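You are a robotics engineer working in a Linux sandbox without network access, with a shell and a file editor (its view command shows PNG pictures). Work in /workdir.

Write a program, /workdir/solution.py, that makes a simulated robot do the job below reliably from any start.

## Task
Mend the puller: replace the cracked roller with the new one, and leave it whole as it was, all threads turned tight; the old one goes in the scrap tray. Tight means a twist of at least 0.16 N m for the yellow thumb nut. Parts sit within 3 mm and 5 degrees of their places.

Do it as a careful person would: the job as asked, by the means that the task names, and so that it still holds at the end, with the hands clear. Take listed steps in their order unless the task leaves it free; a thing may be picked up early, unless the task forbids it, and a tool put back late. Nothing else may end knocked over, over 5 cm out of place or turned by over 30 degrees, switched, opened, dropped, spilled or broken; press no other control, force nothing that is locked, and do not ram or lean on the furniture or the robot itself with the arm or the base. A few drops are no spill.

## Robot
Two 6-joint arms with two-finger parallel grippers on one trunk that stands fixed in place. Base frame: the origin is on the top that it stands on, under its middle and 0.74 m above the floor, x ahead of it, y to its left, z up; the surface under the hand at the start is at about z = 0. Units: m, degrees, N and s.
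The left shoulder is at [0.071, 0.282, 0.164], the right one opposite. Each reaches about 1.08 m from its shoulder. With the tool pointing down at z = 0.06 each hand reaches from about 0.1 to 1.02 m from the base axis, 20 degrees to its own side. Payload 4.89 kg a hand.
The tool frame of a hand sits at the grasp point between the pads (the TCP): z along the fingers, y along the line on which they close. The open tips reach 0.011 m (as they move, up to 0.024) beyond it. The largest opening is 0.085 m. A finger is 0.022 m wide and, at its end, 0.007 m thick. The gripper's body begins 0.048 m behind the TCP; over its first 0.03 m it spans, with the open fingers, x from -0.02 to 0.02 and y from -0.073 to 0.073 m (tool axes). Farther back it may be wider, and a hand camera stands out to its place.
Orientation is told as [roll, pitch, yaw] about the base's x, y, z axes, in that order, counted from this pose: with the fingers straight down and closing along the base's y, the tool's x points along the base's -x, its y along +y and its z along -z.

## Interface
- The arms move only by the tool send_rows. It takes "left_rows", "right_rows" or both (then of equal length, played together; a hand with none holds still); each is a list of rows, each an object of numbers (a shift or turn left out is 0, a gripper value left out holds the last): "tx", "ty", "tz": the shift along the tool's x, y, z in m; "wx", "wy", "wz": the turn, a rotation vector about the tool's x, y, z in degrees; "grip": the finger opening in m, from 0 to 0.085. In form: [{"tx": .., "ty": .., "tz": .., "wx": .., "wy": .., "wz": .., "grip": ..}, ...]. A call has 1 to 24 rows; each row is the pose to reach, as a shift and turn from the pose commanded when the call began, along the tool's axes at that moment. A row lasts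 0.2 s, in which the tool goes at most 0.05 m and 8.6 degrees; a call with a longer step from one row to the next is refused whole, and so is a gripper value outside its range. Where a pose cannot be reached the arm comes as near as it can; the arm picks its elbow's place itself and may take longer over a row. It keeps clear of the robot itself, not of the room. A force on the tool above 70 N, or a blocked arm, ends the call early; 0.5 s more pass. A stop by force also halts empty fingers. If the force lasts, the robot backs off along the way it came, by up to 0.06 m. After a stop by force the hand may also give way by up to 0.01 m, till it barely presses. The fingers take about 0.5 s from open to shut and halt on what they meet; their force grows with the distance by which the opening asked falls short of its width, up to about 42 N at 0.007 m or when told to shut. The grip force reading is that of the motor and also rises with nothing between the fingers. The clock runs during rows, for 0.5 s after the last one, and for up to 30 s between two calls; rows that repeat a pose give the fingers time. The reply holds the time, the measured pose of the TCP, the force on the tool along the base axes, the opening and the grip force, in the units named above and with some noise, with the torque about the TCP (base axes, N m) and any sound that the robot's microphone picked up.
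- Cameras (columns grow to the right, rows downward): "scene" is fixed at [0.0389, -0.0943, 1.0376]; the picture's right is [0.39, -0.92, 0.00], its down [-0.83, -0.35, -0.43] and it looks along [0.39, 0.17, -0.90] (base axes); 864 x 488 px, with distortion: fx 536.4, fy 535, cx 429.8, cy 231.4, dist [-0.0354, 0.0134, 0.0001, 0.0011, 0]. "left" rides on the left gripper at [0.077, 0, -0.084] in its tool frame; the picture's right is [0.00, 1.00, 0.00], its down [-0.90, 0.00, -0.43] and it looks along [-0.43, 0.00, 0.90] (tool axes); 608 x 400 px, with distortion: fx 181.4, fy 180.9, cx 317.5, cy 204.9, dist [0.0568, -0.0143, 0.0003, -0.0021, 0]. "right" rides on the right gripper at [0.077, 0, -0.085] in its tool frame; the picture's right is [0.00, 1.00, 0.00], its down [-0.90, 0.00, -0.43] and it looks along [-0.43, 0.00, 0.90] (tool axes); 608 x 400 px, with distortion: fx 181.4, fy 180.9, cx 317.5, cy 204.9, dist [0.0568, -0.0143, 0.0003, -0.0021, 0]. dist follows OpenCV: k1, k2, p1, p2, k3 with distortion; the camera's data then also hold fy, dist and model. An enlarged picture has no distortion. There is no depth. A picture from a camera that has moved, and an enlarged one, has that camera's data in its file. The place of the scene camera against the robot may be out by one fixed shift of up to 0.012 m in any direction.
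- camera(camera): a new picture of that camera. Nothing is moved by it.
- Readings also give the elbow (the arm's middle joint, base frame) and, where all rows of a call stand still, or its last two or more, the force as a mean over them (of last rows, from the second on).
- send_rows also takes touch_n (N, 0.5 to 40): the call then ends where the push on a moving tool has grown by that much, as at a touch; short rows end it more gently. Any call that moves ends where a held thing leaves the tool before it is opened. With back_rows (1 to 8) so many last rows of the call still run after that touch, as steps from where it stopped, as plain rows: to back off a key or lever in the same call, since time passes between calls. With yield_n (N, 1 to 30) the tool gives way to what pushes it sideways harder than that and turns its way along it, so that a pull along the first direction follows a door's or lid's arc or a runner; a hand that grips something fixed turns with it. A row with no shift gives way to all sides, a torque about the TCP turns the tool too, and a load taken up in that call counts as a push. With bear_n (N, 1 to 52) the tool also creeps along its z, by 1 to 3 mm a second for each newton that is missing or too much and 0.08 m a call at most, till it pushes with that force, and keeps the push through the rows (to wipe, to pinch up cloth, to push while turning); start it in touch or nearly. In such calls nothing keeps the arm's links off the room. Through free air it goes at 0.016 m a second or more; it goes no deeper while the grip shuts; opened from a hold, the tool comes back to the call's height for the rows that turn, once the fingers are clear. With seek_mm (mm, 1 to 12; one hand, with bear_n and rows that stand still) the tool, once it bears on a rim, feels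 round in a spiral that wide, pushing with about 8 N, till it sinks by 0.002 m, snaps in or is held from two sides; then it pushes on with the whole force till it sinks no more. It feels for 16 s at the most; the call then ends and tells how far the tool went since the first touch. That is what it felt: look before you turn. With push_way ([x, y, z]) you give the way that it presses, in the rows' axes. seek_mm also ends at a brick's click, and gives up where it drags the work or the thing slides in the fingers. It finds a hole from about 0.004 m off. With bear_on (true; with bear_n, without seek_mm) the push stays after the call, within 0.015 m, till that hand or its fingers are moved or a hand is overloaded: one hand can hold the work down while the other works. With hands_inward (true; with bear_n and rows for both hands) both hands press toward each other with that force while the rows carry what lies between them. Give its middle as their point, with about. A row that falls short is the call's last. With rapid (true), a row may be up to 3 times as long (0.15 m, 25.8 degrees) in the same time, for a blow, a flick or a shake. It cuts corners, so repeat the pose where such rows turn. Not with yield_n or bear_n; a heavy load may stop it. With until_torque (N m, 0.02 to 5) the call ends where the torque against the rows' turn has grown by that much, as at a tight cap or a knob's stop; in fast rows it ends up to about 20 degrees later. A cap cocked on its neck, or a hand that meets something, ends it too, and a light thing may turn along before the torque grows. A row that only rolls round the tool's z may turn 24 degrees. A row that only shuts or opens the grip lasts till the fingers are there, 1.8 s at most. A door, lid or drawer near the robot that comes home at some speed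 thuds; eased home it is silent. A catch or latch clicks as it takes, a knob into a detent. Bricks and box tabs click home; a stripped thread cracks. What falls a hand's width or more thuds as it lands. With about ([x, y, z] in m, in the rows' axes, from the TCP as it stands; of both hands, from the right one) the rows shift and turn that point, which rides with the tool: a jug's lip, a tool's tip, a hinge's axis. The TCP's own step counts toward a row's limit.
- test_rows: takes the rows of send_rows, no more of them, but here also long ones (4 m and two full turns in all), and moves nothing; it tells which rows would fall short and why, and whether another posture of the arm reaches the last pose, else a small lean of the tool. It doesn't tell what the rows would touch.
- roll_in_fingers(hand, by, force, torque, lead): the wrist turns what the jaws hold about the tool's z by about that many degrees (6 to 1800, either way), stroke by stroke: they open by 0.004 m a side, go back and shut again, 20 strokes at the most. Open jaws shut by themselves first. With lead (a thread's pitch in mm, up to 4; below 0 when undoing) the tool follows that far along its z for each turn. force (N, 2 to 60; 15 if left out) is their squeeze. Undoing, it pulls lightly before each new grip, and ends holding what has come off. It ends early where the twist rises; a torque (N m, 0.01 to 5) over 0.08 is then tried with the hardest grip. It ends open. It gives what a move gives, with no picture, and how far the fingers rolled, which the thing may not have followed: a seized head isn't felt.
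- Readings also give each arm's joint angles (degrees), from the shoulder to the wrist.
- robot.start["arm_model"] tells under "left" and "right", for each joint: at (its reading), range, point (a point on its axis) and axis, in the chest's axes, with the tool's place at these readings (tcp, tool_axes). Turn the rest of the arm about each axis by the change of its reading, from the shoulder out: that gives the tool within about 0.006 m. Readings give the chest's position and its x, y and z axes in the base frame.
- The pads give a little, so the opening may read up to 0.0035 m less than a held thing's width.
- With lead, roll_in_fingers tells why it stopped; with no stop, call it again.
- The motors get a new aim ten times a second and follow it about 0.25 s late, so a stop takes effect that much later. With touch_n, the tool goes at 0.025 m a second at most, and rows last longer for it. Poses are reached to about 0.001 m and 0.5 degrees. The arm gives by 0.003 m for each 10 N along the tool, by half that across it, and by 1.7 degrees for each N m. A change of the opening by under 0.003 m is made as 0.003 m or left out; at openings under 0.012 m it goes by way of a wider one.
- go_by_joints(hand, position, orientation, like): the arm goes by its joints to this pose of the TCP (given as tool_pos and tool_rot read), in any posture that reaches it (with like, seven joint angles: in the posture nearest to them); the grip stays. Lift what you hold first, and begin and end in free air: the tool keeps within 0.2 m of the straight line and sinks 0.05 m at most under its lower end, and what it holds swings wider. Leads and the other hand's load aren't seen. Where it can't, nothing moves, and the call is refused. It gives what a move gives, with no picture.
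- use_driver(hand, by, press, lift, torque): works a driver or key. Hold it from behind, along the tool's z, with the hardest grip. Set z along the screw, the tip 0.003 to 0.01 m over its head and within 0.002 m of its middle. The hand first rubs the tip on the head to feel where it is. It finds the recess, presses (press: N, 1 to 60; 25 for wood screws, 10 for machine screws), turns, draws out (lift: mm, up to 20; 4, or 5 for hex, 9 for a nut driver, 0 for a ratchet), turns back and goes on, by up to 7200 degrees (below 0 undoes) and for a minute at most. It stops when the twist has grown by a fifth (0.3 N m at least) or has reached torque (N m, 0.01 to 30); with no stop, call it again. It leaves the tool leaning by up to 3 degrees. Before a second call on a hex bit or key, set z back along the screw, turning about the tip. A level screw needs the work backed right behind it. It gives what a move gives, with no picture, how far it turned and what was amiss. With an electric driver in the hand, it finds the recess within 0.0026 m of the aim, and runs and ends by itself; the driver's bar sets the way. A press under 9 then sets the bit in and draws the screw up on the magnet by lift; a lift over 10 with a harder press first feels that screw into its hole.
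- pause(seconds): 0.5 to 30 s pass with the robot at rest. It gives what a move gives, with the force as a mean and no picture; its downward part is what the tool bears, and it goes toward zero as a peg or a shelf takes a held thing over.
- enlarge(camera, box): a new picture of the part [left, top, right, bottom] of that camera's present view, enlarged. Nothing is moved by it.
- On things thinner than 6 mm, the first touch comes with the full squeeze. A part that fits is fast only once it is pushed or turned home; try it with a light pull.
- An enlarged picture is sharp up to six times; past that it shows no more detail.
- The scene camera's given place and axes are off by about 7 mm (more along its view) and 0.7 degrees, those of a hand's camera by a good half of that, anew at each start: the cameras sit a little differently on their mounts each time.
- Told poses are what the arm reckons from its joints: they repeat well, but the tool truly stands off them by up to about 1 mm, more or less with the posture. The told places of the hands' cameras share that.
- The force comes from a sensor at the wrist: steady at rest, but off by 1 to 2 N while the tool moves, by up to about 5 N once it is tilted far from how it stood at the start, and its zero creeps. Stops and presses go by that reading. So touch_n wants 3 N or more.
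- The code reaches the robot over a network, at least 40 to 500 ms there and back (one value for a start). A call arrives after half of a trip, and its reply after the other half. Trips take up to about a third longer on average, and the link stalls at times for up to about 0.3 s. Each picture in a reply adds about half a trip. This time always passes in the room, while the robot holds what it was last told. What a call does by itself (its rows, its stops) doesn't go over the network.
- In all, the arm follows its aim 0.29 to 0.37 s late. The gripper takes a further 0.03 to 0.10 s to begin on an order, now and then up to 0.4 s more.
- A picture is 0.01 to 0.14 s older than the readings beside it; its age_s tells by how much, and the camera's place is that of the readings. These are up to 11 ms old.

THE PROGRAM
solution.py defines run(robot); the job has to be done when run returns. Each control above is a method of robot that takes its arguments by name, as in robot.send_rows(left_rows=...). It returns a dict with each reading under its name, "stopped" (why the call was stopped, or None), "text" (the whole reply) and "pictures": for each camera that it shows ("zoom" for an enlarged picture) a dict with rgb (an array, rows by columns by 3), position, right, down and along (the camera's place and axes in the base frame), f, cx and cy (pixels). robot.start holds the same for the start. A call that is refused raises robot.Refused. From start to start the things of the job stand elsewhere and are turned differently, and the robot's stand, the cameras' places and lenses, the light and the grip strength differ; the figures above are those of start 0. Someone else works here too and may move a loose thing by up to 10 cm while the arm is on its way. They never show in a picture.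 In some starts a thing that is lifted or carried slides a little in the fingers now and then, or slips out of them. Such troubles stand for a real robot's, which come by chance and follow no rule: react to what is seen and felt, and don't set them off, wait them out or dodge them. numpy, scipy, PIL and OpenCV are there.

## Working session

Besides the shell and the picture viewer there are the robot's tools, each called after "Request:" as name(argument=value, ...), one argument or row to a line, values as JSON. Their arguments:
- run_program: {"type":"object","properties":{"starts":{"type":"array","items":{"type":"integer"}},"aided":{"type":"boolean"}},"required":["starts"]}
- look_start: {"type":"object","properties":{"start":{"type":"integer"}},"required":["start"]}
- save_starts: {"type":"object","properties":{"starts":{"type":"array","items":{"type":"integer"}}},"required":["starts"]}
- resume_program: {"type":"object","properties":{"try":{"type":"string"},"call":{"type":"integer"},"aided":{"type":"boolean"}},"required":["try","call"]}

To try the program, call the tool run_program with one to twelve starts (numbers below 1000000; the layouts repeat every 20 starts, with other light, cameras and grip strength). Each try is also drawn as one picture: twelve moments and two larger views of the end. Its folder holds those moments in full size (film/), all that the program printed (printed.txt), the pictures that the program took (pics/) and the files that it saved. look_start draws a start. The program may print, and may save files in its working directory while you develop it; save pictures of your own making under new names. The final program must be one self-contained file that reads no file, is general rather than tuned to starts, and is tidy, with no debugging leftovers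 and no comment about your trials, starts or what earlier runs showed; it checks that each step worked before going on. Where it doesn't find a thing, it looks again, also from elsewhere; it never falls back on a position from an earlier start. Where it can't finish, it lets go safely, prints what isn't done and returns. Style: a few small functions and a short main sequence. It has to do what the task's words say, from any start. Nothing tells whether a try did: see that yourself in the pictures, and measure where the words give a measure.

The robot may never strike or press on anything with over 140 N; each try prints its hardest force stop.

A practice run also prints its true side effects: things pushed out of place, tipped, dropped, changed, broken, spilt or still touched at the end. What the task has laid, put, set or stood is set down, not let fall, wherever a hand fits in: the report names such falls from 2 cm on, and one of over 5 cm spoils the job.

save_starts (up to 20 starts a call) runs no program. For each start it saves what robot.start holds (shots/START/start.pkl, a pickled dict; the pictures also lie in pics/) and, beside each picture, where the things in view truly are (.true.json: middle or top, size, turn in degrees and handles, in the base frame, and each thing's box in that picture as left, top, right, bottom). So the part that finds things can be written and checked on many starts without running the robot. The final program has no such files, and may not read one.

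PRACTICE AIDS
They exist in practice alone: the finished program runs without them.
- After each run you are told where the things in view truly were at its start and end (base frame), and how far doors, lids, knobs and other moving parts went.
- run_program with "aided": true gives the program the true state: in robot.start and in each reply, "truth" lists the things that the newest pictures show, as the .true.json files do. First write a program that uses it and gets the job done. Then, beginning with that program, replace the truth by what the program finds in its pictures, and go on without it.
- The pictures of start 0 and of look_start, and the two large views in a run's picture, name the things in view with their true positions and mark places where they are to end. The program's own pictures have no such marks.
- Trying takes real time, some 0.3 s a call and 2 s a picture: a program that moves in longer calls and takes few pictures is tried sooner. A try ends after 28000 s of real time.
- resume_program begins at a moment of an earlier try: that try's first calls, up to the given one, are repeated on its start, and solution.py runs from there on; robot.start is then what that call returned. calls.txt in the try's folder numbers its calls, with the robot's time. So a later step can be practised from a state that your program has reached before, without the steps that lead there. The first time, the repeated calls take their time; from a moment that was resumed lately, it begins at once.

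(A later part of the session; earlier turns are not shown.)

View /workdir/start0/pics/000_scene.png

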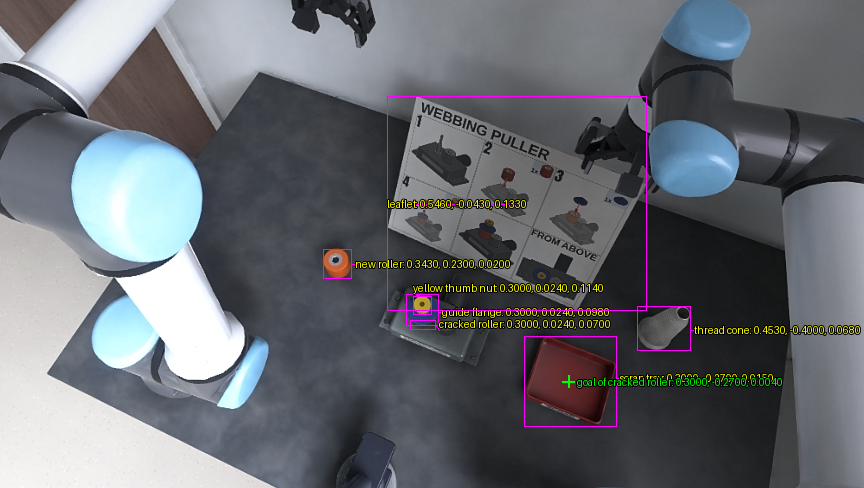

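```bash
cd /workdir && ls runs | tail -40 | tr '\n' ' '; cat runs/044_start217/log.txt | cut -c1-330; cat mont.py; nproc
```

```text
030_start0 031_start0 032_start0 033_start0 034_start0 035_start0 036_start0 037_start0 038_start0 039_start0 040_start0 041_start10 041_start11 041_start18 042_start101 042_start102 042_start103 042_start104 042_start105 042_start107 042_start108 042_start109 042_start112 042_start113 042_start114 042_start117 043_start10 043_start11 044_start11 044_start201 044_start202 044_start203 044_start204 044_start205 044_start207 044_start208 044_start209 044_start212 044_start213 044_start217 spot [0.2   0.164] [0.062]
spot [0.32  0.104] [0.0607]
roll left t 85.3 pos [0.1997, 0.0238, 0.1354] [0.1, -0.1, 100.0] F [0.2, 0.4, 0.1] T [-0.05, 0.04, 0.0] op 0.0445 0.0 J [51.9, -4.4, 0.0, 126.8, 122.2, 89.9, 151.9] stop None
     ['fingers rolled: -821.0', 'strokes: 7']
roll left t 159.1 pos [0.1995, 0.024, 0.1394] [0.3, 0.7, 99.7] F [0.6, 0.0, -0.2] T [0.01, 0.09, 0.01] op 0.0449 0.2 J [51.6, -5.1, 0.0, 126.9, 122.3, 89.4, 151.3] stop None
     ['fingers rolled: -900.0', 'strokes: 6']
roll left t 203.8 pos [0.1996, 0.024, 0.1463] [-0.6, 0.3, 99.3] F [0.4, -0.1, -0.1] T [0.02, 0.08, 0.0] op 0.03 35.1 J [52.2, -5.6, 0.0, 126.2, 121.2, 90.4, 151.5] stop it has come off its thread and is still held
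     ['fingers rolled: -540.0', 'strokes: 4']
held off yellow thumb nut ([0.2, 0.024, 0.127], 11.0, 1) rel [ 0.1 -0.4  0.3] op 0.03 35.1
held lifted yellow thumb nut ([0.2, 0.024, 0.171], 11.0, 1) rel [ 0.4 -0.6 -0.2] op 0.03 36.4
held carried yellow thumb nut ([0.2, 0.164, 0.171], -133.0, 1) rel [-0.6  0.1 -0.8] op 0.03 35.8
held lowered yellow thumb nut ([0.2, 0.164, 0.02], -133.0, 1) rel [-0.8  0.5 -0.1] op 0.03 35.7
STOP left t 215.7 pos [0.1995, 0.164, 0.0269] [0.1, 0.1, -44.9] F [0.0, -0.1, 0.6] T [0.03, 0.03, 0.0] op 0.03 35.4 J [34.1, -10.4, 0.0, 153.3, 142.9, 90.1, -10.8] stop stopped in row 5 (left hand): the force on the tool changed by as much as was asked; the commanded pose now lies on the row's line, as far along as the tool got
down left t 215.7 pos [0.1995, 0.164, 0.0269] [0.1, 0.1, -44.9] F [0.0, -0.1, 0.6] T [0.03, 0.03, 0.0] op 0.03 35.4 J [34.1, -10.4, 0.0, 153.3, 142.9, 90.1, -10.8] stop stopped in row 5 (left hand): the force on the tool changed by as much as was asked; the commanded pose now lies on the row's line, as far along as the tool got
held down yellow thumb nut ([0.2, 0.164, 0.008], -133.0, 1) rel [-0.4  0.4 -0.1] op 0.03 35.4
depth err -9.99999999999994e-05
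released ([0.2, 0.164, 0.008], -133.0, 0)
hover ([0.2, 0.024, 0.098], -90.0, 0)
gripped left t 227.2 pos [0.2003, 0.0244, 0.1198] [0.0, -0.1, -44.9] F [0.0, -0.4, 0.6] T [0.04, 0.02, 0.01] op 0.0257 35.6 J [51.9, -3.0, 0.0, 128.3, 125.4, 90.0, 7.0] stop None
held gripped guide flange ([0.201, 0.024, 0.098], -90.0, 1) rel [-0.8  0.2  0.3] op 0.0257 35.6
held lifted guide flange ([0.2, 0.025, 0.169], -90.0, 1) rel [0.3 0.1 0.5] op 0.0257 35.6
held carried guide flange ([0.321, 0.105, 0.169], -90.0, 1) rel [-0.2  0.2 -0.1] op 0.0257 36.2
held lowered guide flange ([0.32, 0.105, 0.02], -90.0, 1) rel [ 0.4  0.6 -0.2] op 0.0257 35.8
STOP left t 235.7 pos [0.3202, 0.1042, 0.0296] [0.0, -0.1, -44.9] F [0.3, -0.3, 0.7] T [0.02, 0.02, 0.02] op 0.0257 35.4 J [31.4, 7.0, 0.0, 136.3, 143.4, 90.0, -13.5] stop stopped in row 4 (left hand): the force on the tool changed by as much as was asked; the commanded pose now lies on the row's line, as far along as the tool g
down left t 235.7 pos [0.3202, 0.1042, 0.0296] [0.0, -0.1, -44.9] F [0.3, -0.3, 0.7] T [0.02, 0.02, 0.02] op 0.0257 35.4 J [31.4, 7.0, 0.0, 136.3, 143.4, 90.0, -13.5] stop stopped in row 4 (left hand): the force on the tool changed by as much as was asked; the commanded pose now lies on the row's line, as far along as the tool g
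held down guide flange ([0.321, 0.105, 0.008], -89.0, 0) rel [-0.   1.1  0.1] op 0.0257 35.4
depth err 0.00010000000000000286
released ([0.321, 0.105, 0.008], -89.0, 0)
tray pose [ 0.2021 -0.2664  0.0435  0.     15.     60.    ]
hover ([0.2, 0.024, 0.07], -90.0, 0)
gripped right t 266.7 pos [0.2001, 0.0281, 0.0898] [-0.1, 14.9, 89.8] F [1.1, -0.1, 0.3] T [0.05, 0.11, -0.04] op 0.0499 35.6 J [60.0, 13.3, 0.0, 112.8, 113.3, 97.4, -29.0] stop None
held gripped cracked roller ([0.2, 0.024, 0.07], -90.0, 0) rel [3.5 0.1 2.8] op 0.0499 35.6
held lifted cracked roller ([0.2, 0.024, 0.17], -86.0, 0) rel [ 3.1 -0.   3.5] op 0.0499 35.5
held carried cracked roller ([0.2, -0.271, 0.169], -116.0, 0) rel [ 3.5 -0.4  3.7] op 0.0499 34.6
held lowered cracked roller ([0.2, -0.271, 0.036], -116.0, 0) rel [ 3.4 -0.7  3.1] op 0.0499 34.8
STOP right t 276.7 pos [0.2027, -0.2666, 0.0445] [-0.2, 14.9, 60.2] F [2.0, 0.3, 0.0] T [0.04, 0.2, -0.09] op 0.0499 35.4 J [20.5, -21.4, 0.0, 153.3, 120.3, 99.6, -38.8] stop stopped in row 5 (right hand): the force on the tool changed by as much as was asked; the commanded pose now lies on the row's line, as far along as the to
down right t 276.7 pos [0.2027, -0.2666, 0.0445] [-0.2, 14.9, 60.2] F [2.0, 0.3, 0.0] T [0.04, 0.2, -0.09] op 0.0499 35.4 J [20.5, -21.4, 0.0, 153.3, 120.3, 99.6, -38.8] stop stopped in row 5 (right hand): the force on the tool changed by as much as was asked; the commanded pose now lies on the row's line, as far along as the to
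held down cracked roller ([0.201, -0.27, 0.024], -116.0, 0) rel [ 3.  -0.2  3.4] op 0.0499 35.4
depth err 0.0009746344185547484
released ([0.201, -0.27, 0.024], -116.0, 0)
chose new roller [  0.104   0.051   0.038   0.      0.    -15.   ] room 0.017416680907270526 rank 0
hover ([0.104, 0.051, 0.02], -65.0, 0)
gripped left t 304.8 pos [0.1044, 0.051, 0.0379] [-0.2, -0.1, -15.0] F [0.1, 0.2, 0.0] T [-0.03, 0.04, 0.02] op 0.0491 34.9 J [61.9, 0.6, 0.0, 141.4, 142.3, 89.9, 47.0] stop None
held gripped new roller ([0.104, 0.051, 0.02], -65.0, 0) rel [ 0.4 -0.1 -0.1] op 0.0491 34.9
held lifted new roller ([0.104, 0.052, 0.172], -65.0, 0) rel [-0.2  0.5 -0.3] op 0.0491 35.1
held hex new roller ([0.201, 0.025, 0.172], -140.0, 1) rel [ 0.7  0.6 -0.4] op 0.0491 35.3
held carried new roller ([0.201, 0.024, 0.172], -150.0, 0) rel [0.2 0.8 0.5] op 0.0491 35.1
held lowered new roller ([0.201, 0.024, 0.145], -150.0, 0) rel [0.3 0.7 0.2] op 0.0491 36.0
STOP left t 320.8 pos [0.1998, 0.0237, 0.088] [-0.1, -0.4, -99.9] F [0.0, -0.2, 1.2] T [-0.01, 0.06, 0.03] op 0.0491 35.1 J [51.8, 0.4, 0.0, 131.0, 131.6, 89.7, -48.1] stop stopped in row 10 (left hand): the force on the tool changed by as much as was asked; the commanded pose now lies on the row's line, as far along as the tool
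down left t 320.8 pos [0.1998, 0.0237, 0.088] [-0.1, -0.4, -99.9] F [0.0, -0.2, 1.2] T [-0.01, 0.06, 0.03] op 0.0491 35.1 J [51.8, 0.4, 0.0, 131.0, 131.6, 89.7, -48.1] stop stopped in row 10 (left hand): the force on the tool changed by as much as was asked; the commanded pose now lies on the row's line, as far along as the tool
held down new roller ([0.2, 0.024, 0.07], -150.0, 0) rel [ 0.3  0.1 -0. ] op 0.0491 35.1
depth err 0.0
released ([0.2, 0.024, 0.07], -150.0, 0)
chose guide flange [   0.321     0.105     0.0295    0.        0.     -135.    ] room 0.035 rank 0
hover ([0.321, 0.105, 0.008], -89.0, 0)
gripped left t 333.2 pos [0.3214, 0.1052, 0.0307] [0.1, 0.3, -135.0] F [0.5, 0.3, 0.3] T [-0.02, 0.1, 0.04] op 0.0257 35.8 J [31.3, 6.9, 0.0, 136.2, 143.3, 90.2, -103.7] stop None
held gripped guide flange ([0.321, 0.104, 0.008], -90.0, 0) rel [-1.1  0.6  1.2] op 0.0257 35.8
held lifted guide flange ([0.321, 0.104, 0.169], -90.0, 0) rel [-0.8  0.5  1.1] op 0.0257 35.9
held carried guide flange ([0.2, 0.023, 0.167], -45.0, 0) rel [-1.4  0.2  1.4] op 0.0257 35.8
held lowered guide flange ([0.201, 0.023, 0.133], -45.0, 0) rel [-1.3  1.2  1.1] op 0.0257 35.5
STOP left t 344.3 pos [0.2001, 0.0249, 0.1209] [0.2, 0.3, -90.2] F [-0.4, 0.8, 0.8] T [-0.03, 0.09, 0.02] op 0.0257 36.0 J [52.0, -3.0, 0.0, 128.1, 125.0, 90.3, -38.2] stop stopped in row 11 (left hand): the force on the tool changed by as much as was asked; the commanded pose now lies on the row's line, as far along as the tool
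down left t 344.3 pos [0.2001, 0.0249, 0.1209] [0.2, 0.3, -90.2] F [-0.4, 0.8, 0.8] T [-0.03, 0.09, 0.02] op 0.0257 36.0 J [52.0, -3.0, 0.0, 128.1, 125.0, 90.3, -38.2] stop stopped in row 11 (left hand): the force on the tool changed by as much as was asked; the commanded pose now lies on the row's line, as far along as the tool
held down guide flange ([0.201, 0.023, 0.098], -45.0, 0) rel [-1.9  0.9  1.4] op 0.0257 36.0
depth err 0.0013999999999999985
settle [ 0.2  0.4  0.4  0.2 -0.1]
centre left t 357.8 pos [0.2003, 0.024, 0.1208] [-0.2, 0.0, 0.0] F [0.1, 0.3, 0.3] T [-0.04, 0.05, 0.03] op 0.0257 35.6 J [51.8, -3.1, 0.0, 128.3, 125.3, 89.9, 51.9] stop None
settle [-0.4 -0.2 -0.1]
centre left t 367.5 pos [0.2002, 0.0238, 0.1212] [0.0, -0.1, -89.9] F [0.0, 0.4, 0.4] T [-0.04, 0.05, 0.02] op 0.0257 36.2 J [51.9, -3.1, 0.0, 128.1, 125.1, 90.0, -38.0] stop None
released ([0.201, 0.024, 0.098], -45.0, 0)
chose yellow thumb nut [  0.2     0.164   0.027   0.      0.    -90.   ] room 0.035 rank 0
hover ([0.2, 0.164, 0.008], -133.0, 0)
gripped left t 380.7 pos [0.2001, 0.1633, 0.0265] [0.0, -0.1, -89.9] F [0.3, 0.3, -0.2] T [-0.03, 0.06, 0.03] op 0.0293 35.5 J [34.0, -10.2, 0.0, 153.4, 143.2, 89.9, -55.9] stop None
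held gripped yellow thumb nut ([0.201, 0.164, 0.008], -133.0, 0) rel [ 0.7  0.9 -0.5] op 0.0293 35.5
held lifted yellow thumb nut ([0.2, 0.165, 0.172], -133.0, 0) rel [ 1.5  0.1 -0.9] op 0.0293 35.9
held carried yellow thumb nut ([0.2, 0.024, 0.171], -133.0, 0) rel [ 0.4 -0.2 -0.6] op 0.0293 35.5
held lowered yellow thumb nut ([0.201, 0.024, 0.136], -133.0, 0) rel [-0.1  1.  -0.6] op 0.0293 35.5
STOP left t 390.1 pos [0.1996, 0.0235, 0.1405] [-0.1, -0.1, -89.9] F [-0.2, 0.4, 0.5] T [0.01, 0.1, 0.03] op 0.0293 36.0 J [52.0, -4.8, 0.0, 126.4, 121.5, 89.9, -38.0] stop stopped in row 5 (left hand): the force on the tool changed by as much as was asked; the commanded pose now lies on the row's line, as far along as the tool 
down left t 390.1 pos [0.1996, 0.0235, 0.1405] [-0.1, -0.1, -89.9] F [-0.2, 0.4, 0.5] T [0.01, 0.1, 0.03] op 0.0293 36.0 J [52.0, -4.8, 0.0, 126.4, 121.5, 89.9, -38.0] stop stopped in row 5 (left hand): the force on the tool changed by as much as was asked; the commanded pose now lies on the row's line, as far along as the tool 
held down yellow thumb nut ([0.2, 0.024, 0.122], -134.0, 0) rel [ 0.5  0.4 -0.5] op 0.0293 36.0
depth err 2.7755575615628914e-17
roll left t 453.1 pos [0.1993, 0.0243, 0.1372] [0.2, -1.0, 160.1] F [0.7, 0.1, -0.1] T [-0.02, 0.12, 0.02] op 0.0441 0.0 J [51.5, -4.4, 0.0, 126.3, 121.1, 89.3, -148.4] stop None
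     ['fingers rolled: 1010.0', 'strokes: 7']
roll left t 516.0 pos [0.1998, 0.0238, 0.1346] [-0.1, -0.7, 160.1] F [0.4, 0.2, 0.2] T [-0.03, 0.07, 0.02] op 0.0441 0.1 J [51.8, -4.1, 0.0, 126.5, 121.7, 89.7, -148.1] stop None
     ['fingers rolled: 900.0', 'strokes: 6']
roll left t 552.3 pos [0.1998, 0.024, 0.1335] [-1.0, 0.7, -86.6] F [0.4, 0.1, -0.5] T [-0.02, 0.09, 0.02] op 0.0441 0.1 J [51.7, -3.9, 0.0, 126.3, 121.3, 89.6, -34.9] stop the twist at the wrist rose to the torque asked for
     ['fingers rolled: 301.0', 'strokes: 4']
torques [0.04, 0.02, 0.52, 0.62, 0.55, 0.47, 0.01, 0.04, -0.01, 0.01, 0.0, -0.01, 0.01, 0.0, 0.02, 0.04, 0.02, 0.04, 0.05, 0.04, 0.03, 0.3]
released ([0.2, 0.024, 0.114], -163.0, 0)
import sys, cv2, numpy as np
def mont(files,out,cols=2,scale=1.0,labels=None):
    ims=[cv2.imread(f) if isinstance(f,str) else f for f in files]
    ims=[cv2.resize(i,None,fx=scale,fy=scale,interpolation=cv2.INTER_AREA if scale<1 else cv2.INTER_CUBIC) for i in ims]
    h=max(i.shape[0] for i in ims); w=max(i.shape[1] for i in ims)
    rows=(len(ims)+cols-1)//cols
    M=np.zeros((rows*h,cols*w,3),np.uint8)
    for k,i in enumerate(ims):
        r,c=divmod(k,cols); M[r*h:r*h+i.shape[0],c*w:c*w+i.shape[1]]=i
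        l=labels[k] if labels else (files[k][-28:] if isinstance(files[k],str) else str(k))
        cv2.putText(M,l,(c*w+4,r*h+14),0,0.45,(0,255,0),1)
    cv2.imwrite(out,M)
if __name__=='__main__':
    mont(sys.argv[4:],sys.argv[1],int(sys.argv[2]),float(sys.argv[3]))
2
```

```bash
cd /workdir && grep -H "torques" runs/04*/log.txt | cut -c1-260; grep -H "^released.*0.098\]" runs/04*/log.txt | cut -c1-200; for r in 030 031 032 033 034 035 036 037 038 039 040; do echo "== $r"; ls runs/${r}_start0 | tr '\n' ' '; tail -n 14 runs/${r}_start0/printed.txt | cut -c1-220; done
```

```text
runs/043_start10/log.txt:torques [(0, 0.01), (-2, 0.2), (-4, 0.2), (-6, 0.24), (-9, 0.15), (-12, 0.27), (-9, -0.2), (-6, -0.28), (-4, -0.27), (-2, -0.25), (0, -0.18), (2, -0.14), (4, -0.17), (6, -0.15), (4, 0.13), (2, 0.11), (0, 0.17), (-2, 0.16), (-4, 0.12), 
runs/044_start217/log.txt:torques [0.04, 0.02, 0.52, 0.62, 0.55, 0.47, 0.01, 0.04, -0.01, 0.01, 0.0, -0.01, 0.01, 0.0, 0.02, 0.04, 0.02, 0.04, 0.05, 0.04, 0.03, 0.3]
runs/043_start10/log.txt:released ([0.3, 0.074, 0.098], 154.0, 0)
runs/044_start11/log.txt:released ([0.199, -0.026, 0.098], -119.0, 0)
runs/044_start201/log.txt:released ([0.25, 0.074, 0.098], -120.0, 0)
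runs/044_start202/log.txt:released ([0.3, 0.024, 0.098], -57.0, 0)
runs/044_start203/log.txt:released ([0.25, -0.026, 0.098], -134.0, 0)
runs/044_start205/log.txt:released ([0.25, 0.074, 0.098], -150.0, 0)
runs/044_start207/log.txt:released ([0.249, 0.074, 0.098], -103.0, 0)
runs/044_start208/log.txt:released ([0.301, 0.124, 0.098], -116.0, 0)
runs/044_start213/log.txt:released ([0.3, 0.124, 0.098], -90.0, 0)
runs/044_start217/log.txt:released ([0.201, 0.024, 0.098], -45.0, 0)
== 030
calls.txt film film.png pics printed.txt solution.py -165 [0.3007 0.0242 0.133 ] -0.1 0.01 [([0.3, 0.023, 0.098], -90.0), ([0.3, 0.024, 0.114], 75.0)] []
-170 [0.3007 0.0241 0.133 ] 0.2 0.0 [([0.3, 0.023, 0.098], -90.0), ([0.3, 0.024, 0.114], 70.0)] []
-175 [0.3007 0.0241 0.133 ] 0.4 0.01 [([0.3, 0.023, 0.098], -90.0), ([0.3, 0.024, 0.114], 65.0)] []
-180 [0.3007 0.0241 0.1329] 0.0 0.01 [([0.3, 0.023, 0.098], -90.0), ([0.3, 0.024, 0.114], 60.0)] []
-185 [0.3006 0.0241 0.1329] 0.0 0.01 [([0.3, 0.023, 0.098], -90.0), ([0.3, 0.024, 0.114], 55.0)] []
-190 [0.3006 0.024  0.1329] -0.2 0.01 [([0.3, 0.023, 0.098], -90.0), ([0.3, 0.024, 0.114], 50.0)] []
-195 [0.3006 0.024  0.1329] -0.4 0.0 [([0.3, 0.023, 0.098], -90.0), ([0.3, 0.024, 0.114], 45.0)] []
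-194 [0.3006 0.024  0.1329] -0.3 -0.04 [([0.3, 0.023, 0.098], -90.0), ([0.3, 0.024, 0.114], 46.0)] []
-193 [0.3006 0.024  0.1329] -0.3 -0.06 [([0.3, 0.023, 0.098], -90.0), ([0.3, 0.024, 0.114], 47.0)] []
-191 [0.3006 0.024  0.1329] -0.1 -0.04 [([0.3, 0.023, 0.098], -90.0), ([0.3, 0.024, 0.114], 49.0)] []
-187 [0.3006 0.024  0.1329] 0.2 -0.04 [([0.3, 0.023, 0.098], -90.0), ([0.3, 0.024, 0.114], 53.0)] []
-179 [0.3007 0.0241 0.1329] -0.5 -0.06 [([0.3, 0.023, 0.098], -90.0), ([0.3, 0.024, 0.114], 61.0)] []
-171 [0.3007 0.0241 0.133 ] -0.1 -0.03 [([0.3, 0.023, 0.098], -90.0), ([0.3, 0.024, 0.114], 69.0)] []
-163 [0.3007 0.0242 0.133 ] 0.2 -0.04 [([0.3, 0.023, 0.098], -90.0), ([0.3, 0.024, 0.114], 77.0)] []
== 031
calls.txt film film.png pics printed.txt solution.py 50 [0.3    0.0238 0.1333] -0.5 -0.01 [([0.3, 0.023, 0.098], -90.0), ([0.3, 0.024, 0.114], 27.0)] []
45 [0.3    0.0239 0.1333] -0.5 0.01 [([0.3, 0.023, 0.098], -90.0), ([0.3, 0.024, 0.114], 22.0)] []
40 [0.2999 0.0239 0.1333] 0.1 0.0 [([0.3, 0.023, 0.098], -90.0), ([0.3, 0.024, 0.114], 17.0)] []
35 [0.2999 0.0239 0.1333] -0.4 -0.01 [([0.3, 0.023, 0.098], -90.0), ([0.3, 0.024, 0.114], 12.0)] []
30 [0.2999 0.0239 0.1333] 0.0 0.01 [([0.3, 0.023, 0.098], -90.0), ([0.3, 0.024, 0.114], 7.0)] []
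25 [0.2999 0.024  0.1333] 0.0 0.2 [([0.3, 0.023, 0.098], -90.0), ([0.3, 0.024, 0.114], 7.0)] []
20 [0.3    0.0241 0.1333] 0.0 0.53 [([0.3, 0.023, 0.098], -90.0), ([0.3, 0.024, 0.114], 7.0)] []
21 [0.3    0.0241 0.1333] -0.1 0.03 [([0.3, 0.023, 0.098], -90.0), ([0.3, 0.024, 0.114], 7.0)] []
22 [0.3    0.0241 0.1333] 0.4 -0.05 [([0.3, 0.023, 0.098], -90.0), ([0.3, 0.024, 0.114], 8.0)] []
24 [0.3    0.024  0.1333] -0.4 -0.05 [([0.3, 0.023, 0.098], -90.0), ([0.3, 0.024, 0.114], 10.0)] []
28 [0.3    0.024  0.1333] -0.5 -0.05 [([0.3, 0.023, 0.098], -90.0), ([0.3, 0.024, 0.114], 14.0)] []
36 [0.3    0.024  0.1333] 0.3 -0.03 [([0.3, 0.023, 0.098], -90.0), ([0.3, 0.024, 0.114], 22.0)] []
44 [0.3    0.024  0.1334] -0.3 -0.05 [([0.3, 0.023, 0.098], -90.0), ([0.3, 0.024, 0.114], 29.0)] []
52 [0.3001 0.0239 0.1334] -0.5 -0.05 [([0.3, 0.023, 0.098], -90.0), ([0.3, 0.024, 0.114], 38.0)] []
== 032
calls.txt film film.png pics printed.txt solution.py 317.0268478806312 241.04909819278754 [0.2904 0.0041 0.1143] [0.1771 0.0042 0.1263]
== 033
calls.txt film film.png pics printed.txt solution.py 317.0805063709136 240.49479575759074 [0.2899 0.0043 0.1149] [0.1764 0.0063 0.1268]
== 034
calls.txt film film.png pics printed.txt solution.py 318.4256272420517 239.9603550350133 [0.2897 0.0034 0.1151] [0.1763 0.0044 0.1265]
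== 035
calls.txt film film.png pics printed.txt solution.py 317.4215819775681 240.6757913274428 [0.2899 0.004  0.1147] [0.1765 0.0056 0.1258]
== 036
calls.txt film film.png pics printed.txt solution.py -116 [0.3002 0.0245 0.1344] -0.5 0.01 [([0.3, 0.024, 0.098], -90.0), ([0.3, 0.024, 0.114], 124.0)] []
-122 [0.3002 0.0245 0.1344] -0.1 0.01 [([0.3, 0.024, 0.098], -90.0), ([0.3, 0.024, 0.114], 118.0)] []
-128 [0.3003 0.0244 0.1344] -0.4 0.08 [([0.3, 0.024, 0.098], -90.0), ([0.3, 0.024, 0.114], 112.0)] []
-134 [0.3005 0.0242 0.1344] -0.3 0.17 [([0.3, 0.024, 0.098], -90.0), ([0.3, 0.024, 0.114], 106.0)] []
-140 [0.3005 0.0241 0.1344] -0.2 0.22 [([0.3, 0.024, 0.098], -90.0), ([0.3, 0.024, 0.114], 100.0)] []
-146 [0.3004 0.0241 0.1344] 0.1 0.25 [([0.3, 0.024, 0.098], -90.0), ([0.3, 0.024, 0.114], 95.0)] []
-152 [0.3004 0.0241 0.1344] -0.6 0.33 [([0.3, 0.024, 0.098], -90.0), ([0.3, 0.024, 0.114], 89.0)] []
-151 [0.3004 0.0241 0.1344] -0.3 -0.3 [([0.3, 0.024, 0.098], -90.0), ([0.3, 0.024, 0.114], 89.0)] []
-150 [0.3004 0.0241 0.1344] -0.4 -0.31 [([0.3, 0.024, 0.098], -90.0), ([0.3, 0.024, 0.114], 89.0)] []
-148 [0.3004 0.0241 0.1344] -0.6 -0.33 [([0.3, 0.024, 0.098], -90.0), ([0.3, 0.024, 0.114], 91.0)] []
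-144 [0.3003 0.0241 0.1344] -0.5 -0.32 [([0.3, 0.024, 0.098], -90.0), ([0.3, 0.024, 0.114], 95.0)] []
-136 [0.3003 0.0241 0.1345] -0.6 -0.19 [([0.3, 0.024, 0.098], -90.0), ([0.3, 0.024, 0.114], 104.0)] []
-128 [0.3004 0.0241 0.1345] 0.5 -0.09 [([0.3, 0.024, 0.098], -90.0), ([0.3, 0.024, 0.114], 112.0)] []
-120 [0.3004 0.0242 0.1345] -0.1 -0.05 [([0.3, 0.024, 0.098], -90.0), ([0.3, 0.024, 0.114], 120.0)] []
== 037
calls.txt film film.png pics printed.txt solution.py -118 [0.3001 0.0244 0.1345] -0.1 0.02 [([0.3, 0.024, 0.098], -90.0), ([0.3, 0.024, 0.114], 122.0)] []
-124 [0.3001 0.0244 0.1344] -0.8 0.0 [([0.3, 0.024, 0.098], -90.0), ([0.3, 0.024, 0.114], 117.0)] []
-130 [0.3001 0.0244 0.1344] 0.0 0.08 [([0.3, 0.024, 0.098], -90.0), ([0.3, 0.024, 0.114], 110.0)] []
-136 [0.3002 0.0243 0.1344] -0.4 0.15 [([0.3, 0.024, 0.098], -90.0), ([0.3, 0.024, 0.114], 105.0)] []
-142 [0.3002 0.0243 0.1344] -0.1 0.21 [([0.3, 0.024, 0.098], -90.0), ([0.3, 0.024, 0.114], 99.0)] []
-148 [0.3002 0.0243 0.1344] -0.8 0.27 [([0.3, 0.024, 0.098], -90.0), ([0.3, 0.024, 0.114], 93.0)] []
-154 [0.3007 0.0243 0.134 ] -0.4 0.45 [([0.3, 0.024, 0.098], -90.0), ([0.3, 0.024, 0.114], 89.0)] []
-153 [0.3007 0.0243 0.134 ] -0.8 0.01 [([0.3, 0.024, 0.098], -90.0), ([0.3, 0.024, 0.114], 89.0)] []
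-152 [0.3007 0.0243 0.134 ] 0.0 -0.15 [([0.3, 0.024, 0.098], -90.0), ([0.3, 0.024, 0.114], 89.0)] []
-150 [0.3006 0.0243 0.134 ] -0.4 -0.26 [([0.3, 0.024, 0.098], -90.0), ([0.3, 0.024, 0.114], 91.0)] []
-146 [0.3006 0.0244 0.1341] -0.2 -0.29 [([0.3, 0.024, 0.098], -90.0), ([0.3, 0.024, 0.114], 95.0)] []
-138 [0.3005 0.0244 0.1341] -0.5 -0.2 [([0.3, 0.024, 0.098], -90.0), ([0.3, 0.024, 0.114], 103.0)] []
-130 [0.3005 0.0244 0.1341] -0.1 -0.13 [([0.3, 0.024, 0.098], -90.0), ([0.3, 0.024, 0.114], 111.0)] []
-122 [0.3004 0.0244 0.1341] -0.3 -0.05 [([0.3, 0.024, 0.098], -90.0), ([0.3, 0.024, 0.114], 119.0)] []
== 038
calls.txt film film.png pics printed.txt solution.py -130 [0.3002 0.0245 0.1323] -0.1 0.03 [([0.301, 0.024, 0.098], -90.0), ([0.3, 0.024, 0.114], 110.0)] []
-136 [0.3002 0.0245 0.1323] 0.6 0.01 [([0.301, 0.024, 0.098], -90.0), ([0.3, 0.024, 0.114], 104.0)] []
-142 [0.3003 0.0244 0.1322] -0.2 0.0 [([0.301, 0.024, 0.098], -90.0), ([0.3, 0.024, 0.114], 98.0)] []
-148 [0.3003 0.0244 0.1322] -0.1 0.01 [([0.301, 0.024, 0.098], -90.0), ([0.3, 0.024, 0.114], 92.0)] []
-154 [0.3003 0.0243 0.1322] -0.4 0.02 [([0.301, 0.024, 0.098], -90.0), ([0.3, 0.024, 0.114], 86.0)] []
-160 [0.3003 0.0243 0.1322] -0.1 0.01 [([0.301, 0.024, 0.098], -90.0), ([0.3, 0.024, 0.114], 80.0)] []
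-166 [0.3002 0.0243 0.1322] 0.3 0.37 [([0.301, 0.024, 0.098], -90.0), ([0.3, 0.024, 0.114], 75.0)] []
-165 [0.3002 0.0243 0.1321] 0.0 -0.19 [([0.301, 0.024, 0.098], -90.0), ([0.3, 0.024, 0.114], 75.0)] []
-164 [0.3002 0.0243 0.1322] -0.5 -0.05 [([0.301, 0.024, 0.098], -90.0), ([0.3, 0.024, 0.114], 76.0)] []
-162 [0.3003 0.0243 0.1322] 0.2 -0.07 [([0.301, 0.024, 0.098], -90.0), ([0.3, 0.024, 0.114], 78.0)] []
-158 [0.3002 0.0243 0.1322] -0.1 -0.04 [([0.301, 0.024, 0.098], -90.0), ([0.3, 0.024, 0.114], 82.0)] []
-150 [0.3002 0.0243 0.1322] -0.3 -0.05 [([0.301, 0.024, 0.098], -90.0), ([0.3, 0.024, 0.114], 90.0)] []
-142 [0.3002 0.0244 0.1322] 0.2 -0.05 [([0.301, 0.024, 0.098], -90.0), ([0.3, 0.024, 0.114], 98.0)] []
-134 [0.3002 0.0244 0.1322] 0.8 -0.03 [([0.301, 0.024, 0.098], -90.0), ([0.3, 0.024, 0.114], 106.0)] []
== 039
calls.txt film film.png pics printed.txt solution.py -118 [0.3    0.0244 0.135 ] 0.7 0.0 [([0.3, 0.024, 0.098], -90.0), ([0.3, 0.024, 0.114], 123.0)] []
-124 [0.2999 0.0244 0.135 ] -0.1 0.01 [([0.3, 0.024, 0.098], -90.0), ([0.3, 0.024, 0.114], 117.0)] []
-130 [0.3    0.0244 0.135 ] 0.1 0.09 [([0.3, 0.024, 0.098], -90.0), ([0.3, 0.024, 0.114], 111.0)] []
-136 [0.3    0.0244 0.1349] -0.1 0.16 [([0.3, 0.024, 0.098], -90.0), ([0.3, 0.024, 0.114], 105.0)] []
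-142 [0.3    0.0244 0.1349] -0.3 0.22 [([0.3, 0.024, 0.098], -90.0), ([0.3, 0.024, 0.114], 99.0)] []
-148 [0.3    0.0244 0.1349] -0.5 0.28 [([0.3, 0.024, 0.098], -90.0), ([0.3, 0.024, 0.114], 93.0)] []
-154 [0.3001 0.0244 0.1349] -0.1 0.45 [([0.3, 0.024, 0.098], -90.0), ([0.3, 0.024, 0.114], 89.0)] []
-153 [0.3001 0.0244 0.1349] 0.5 0.05 [([0.3, 0.024, 0.098], -90.0), ([0.3, 0.024, 0.114], 89.0)] []
-152 [0.3    0.0244 0.1349] -0.2 -0.32 [([0.3, 0.024, 0.098], -90.0), ([0.3, 0.024, 0.114], 89.0)] []
-150 [0.3    0.0244 0.1349] -0.4 -0.34 [([0.3, 0.024, 0.098], -90.0), ([0.3, 0.024, 0.114], 92.0)] []
-146 [0.3    0.0244 0.1349] -0.2 -0.29 [([0.3, 0.024, 0.098], -90.0), ([0.3, 0.024, 0.114], 95.0)] []
-138 [0.3    0.0245 0.1349] 0.2 -0.19 [([0.3, 0.024, 0.098], -90.0), ([0.3, 0.024, 0.114], 103.0)] []
-130 [0.3    0.0244 0.1349] -0.2 -0.11 [([0.3, 0.024, 0.098], -90.0), ([0.3, 0.024, 0.114], 112.0)] []
-122 [0.3    0.0245 0.1349] -0.8 -0.02 [([0.3, 0.024, 0.098], -90.0), ([0.3, 0.024, 0.114], 120.0)] []
== 040
calls.txt film film.png printed.txt solution.py 2 [ 0.1 -0.8  0. ]
3 [ 0.1 -0.8  0. ]
4 [ 0.1 -0.8  0. ]
5 [ 0.1 -0.8  0. ]
6 [ 0.1 -0.8 -0.1]
7 [ 0.9 -0.4 -0.1]
8 [ 0.8 -0.4 -0.1]
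9 [ 0.8 -0.4 -0.1]
10 [ 0.8 -0.4  0. ]
11 [ 0.8 -0.4 -0.1]
12 [ 0.8 -0.4 -0.1]
13 [ 0.8 -0.4 -0.1]
14 [ 0.8 -0.4  0. ]
15 [ 0.8 -0.4 -0.1]
```

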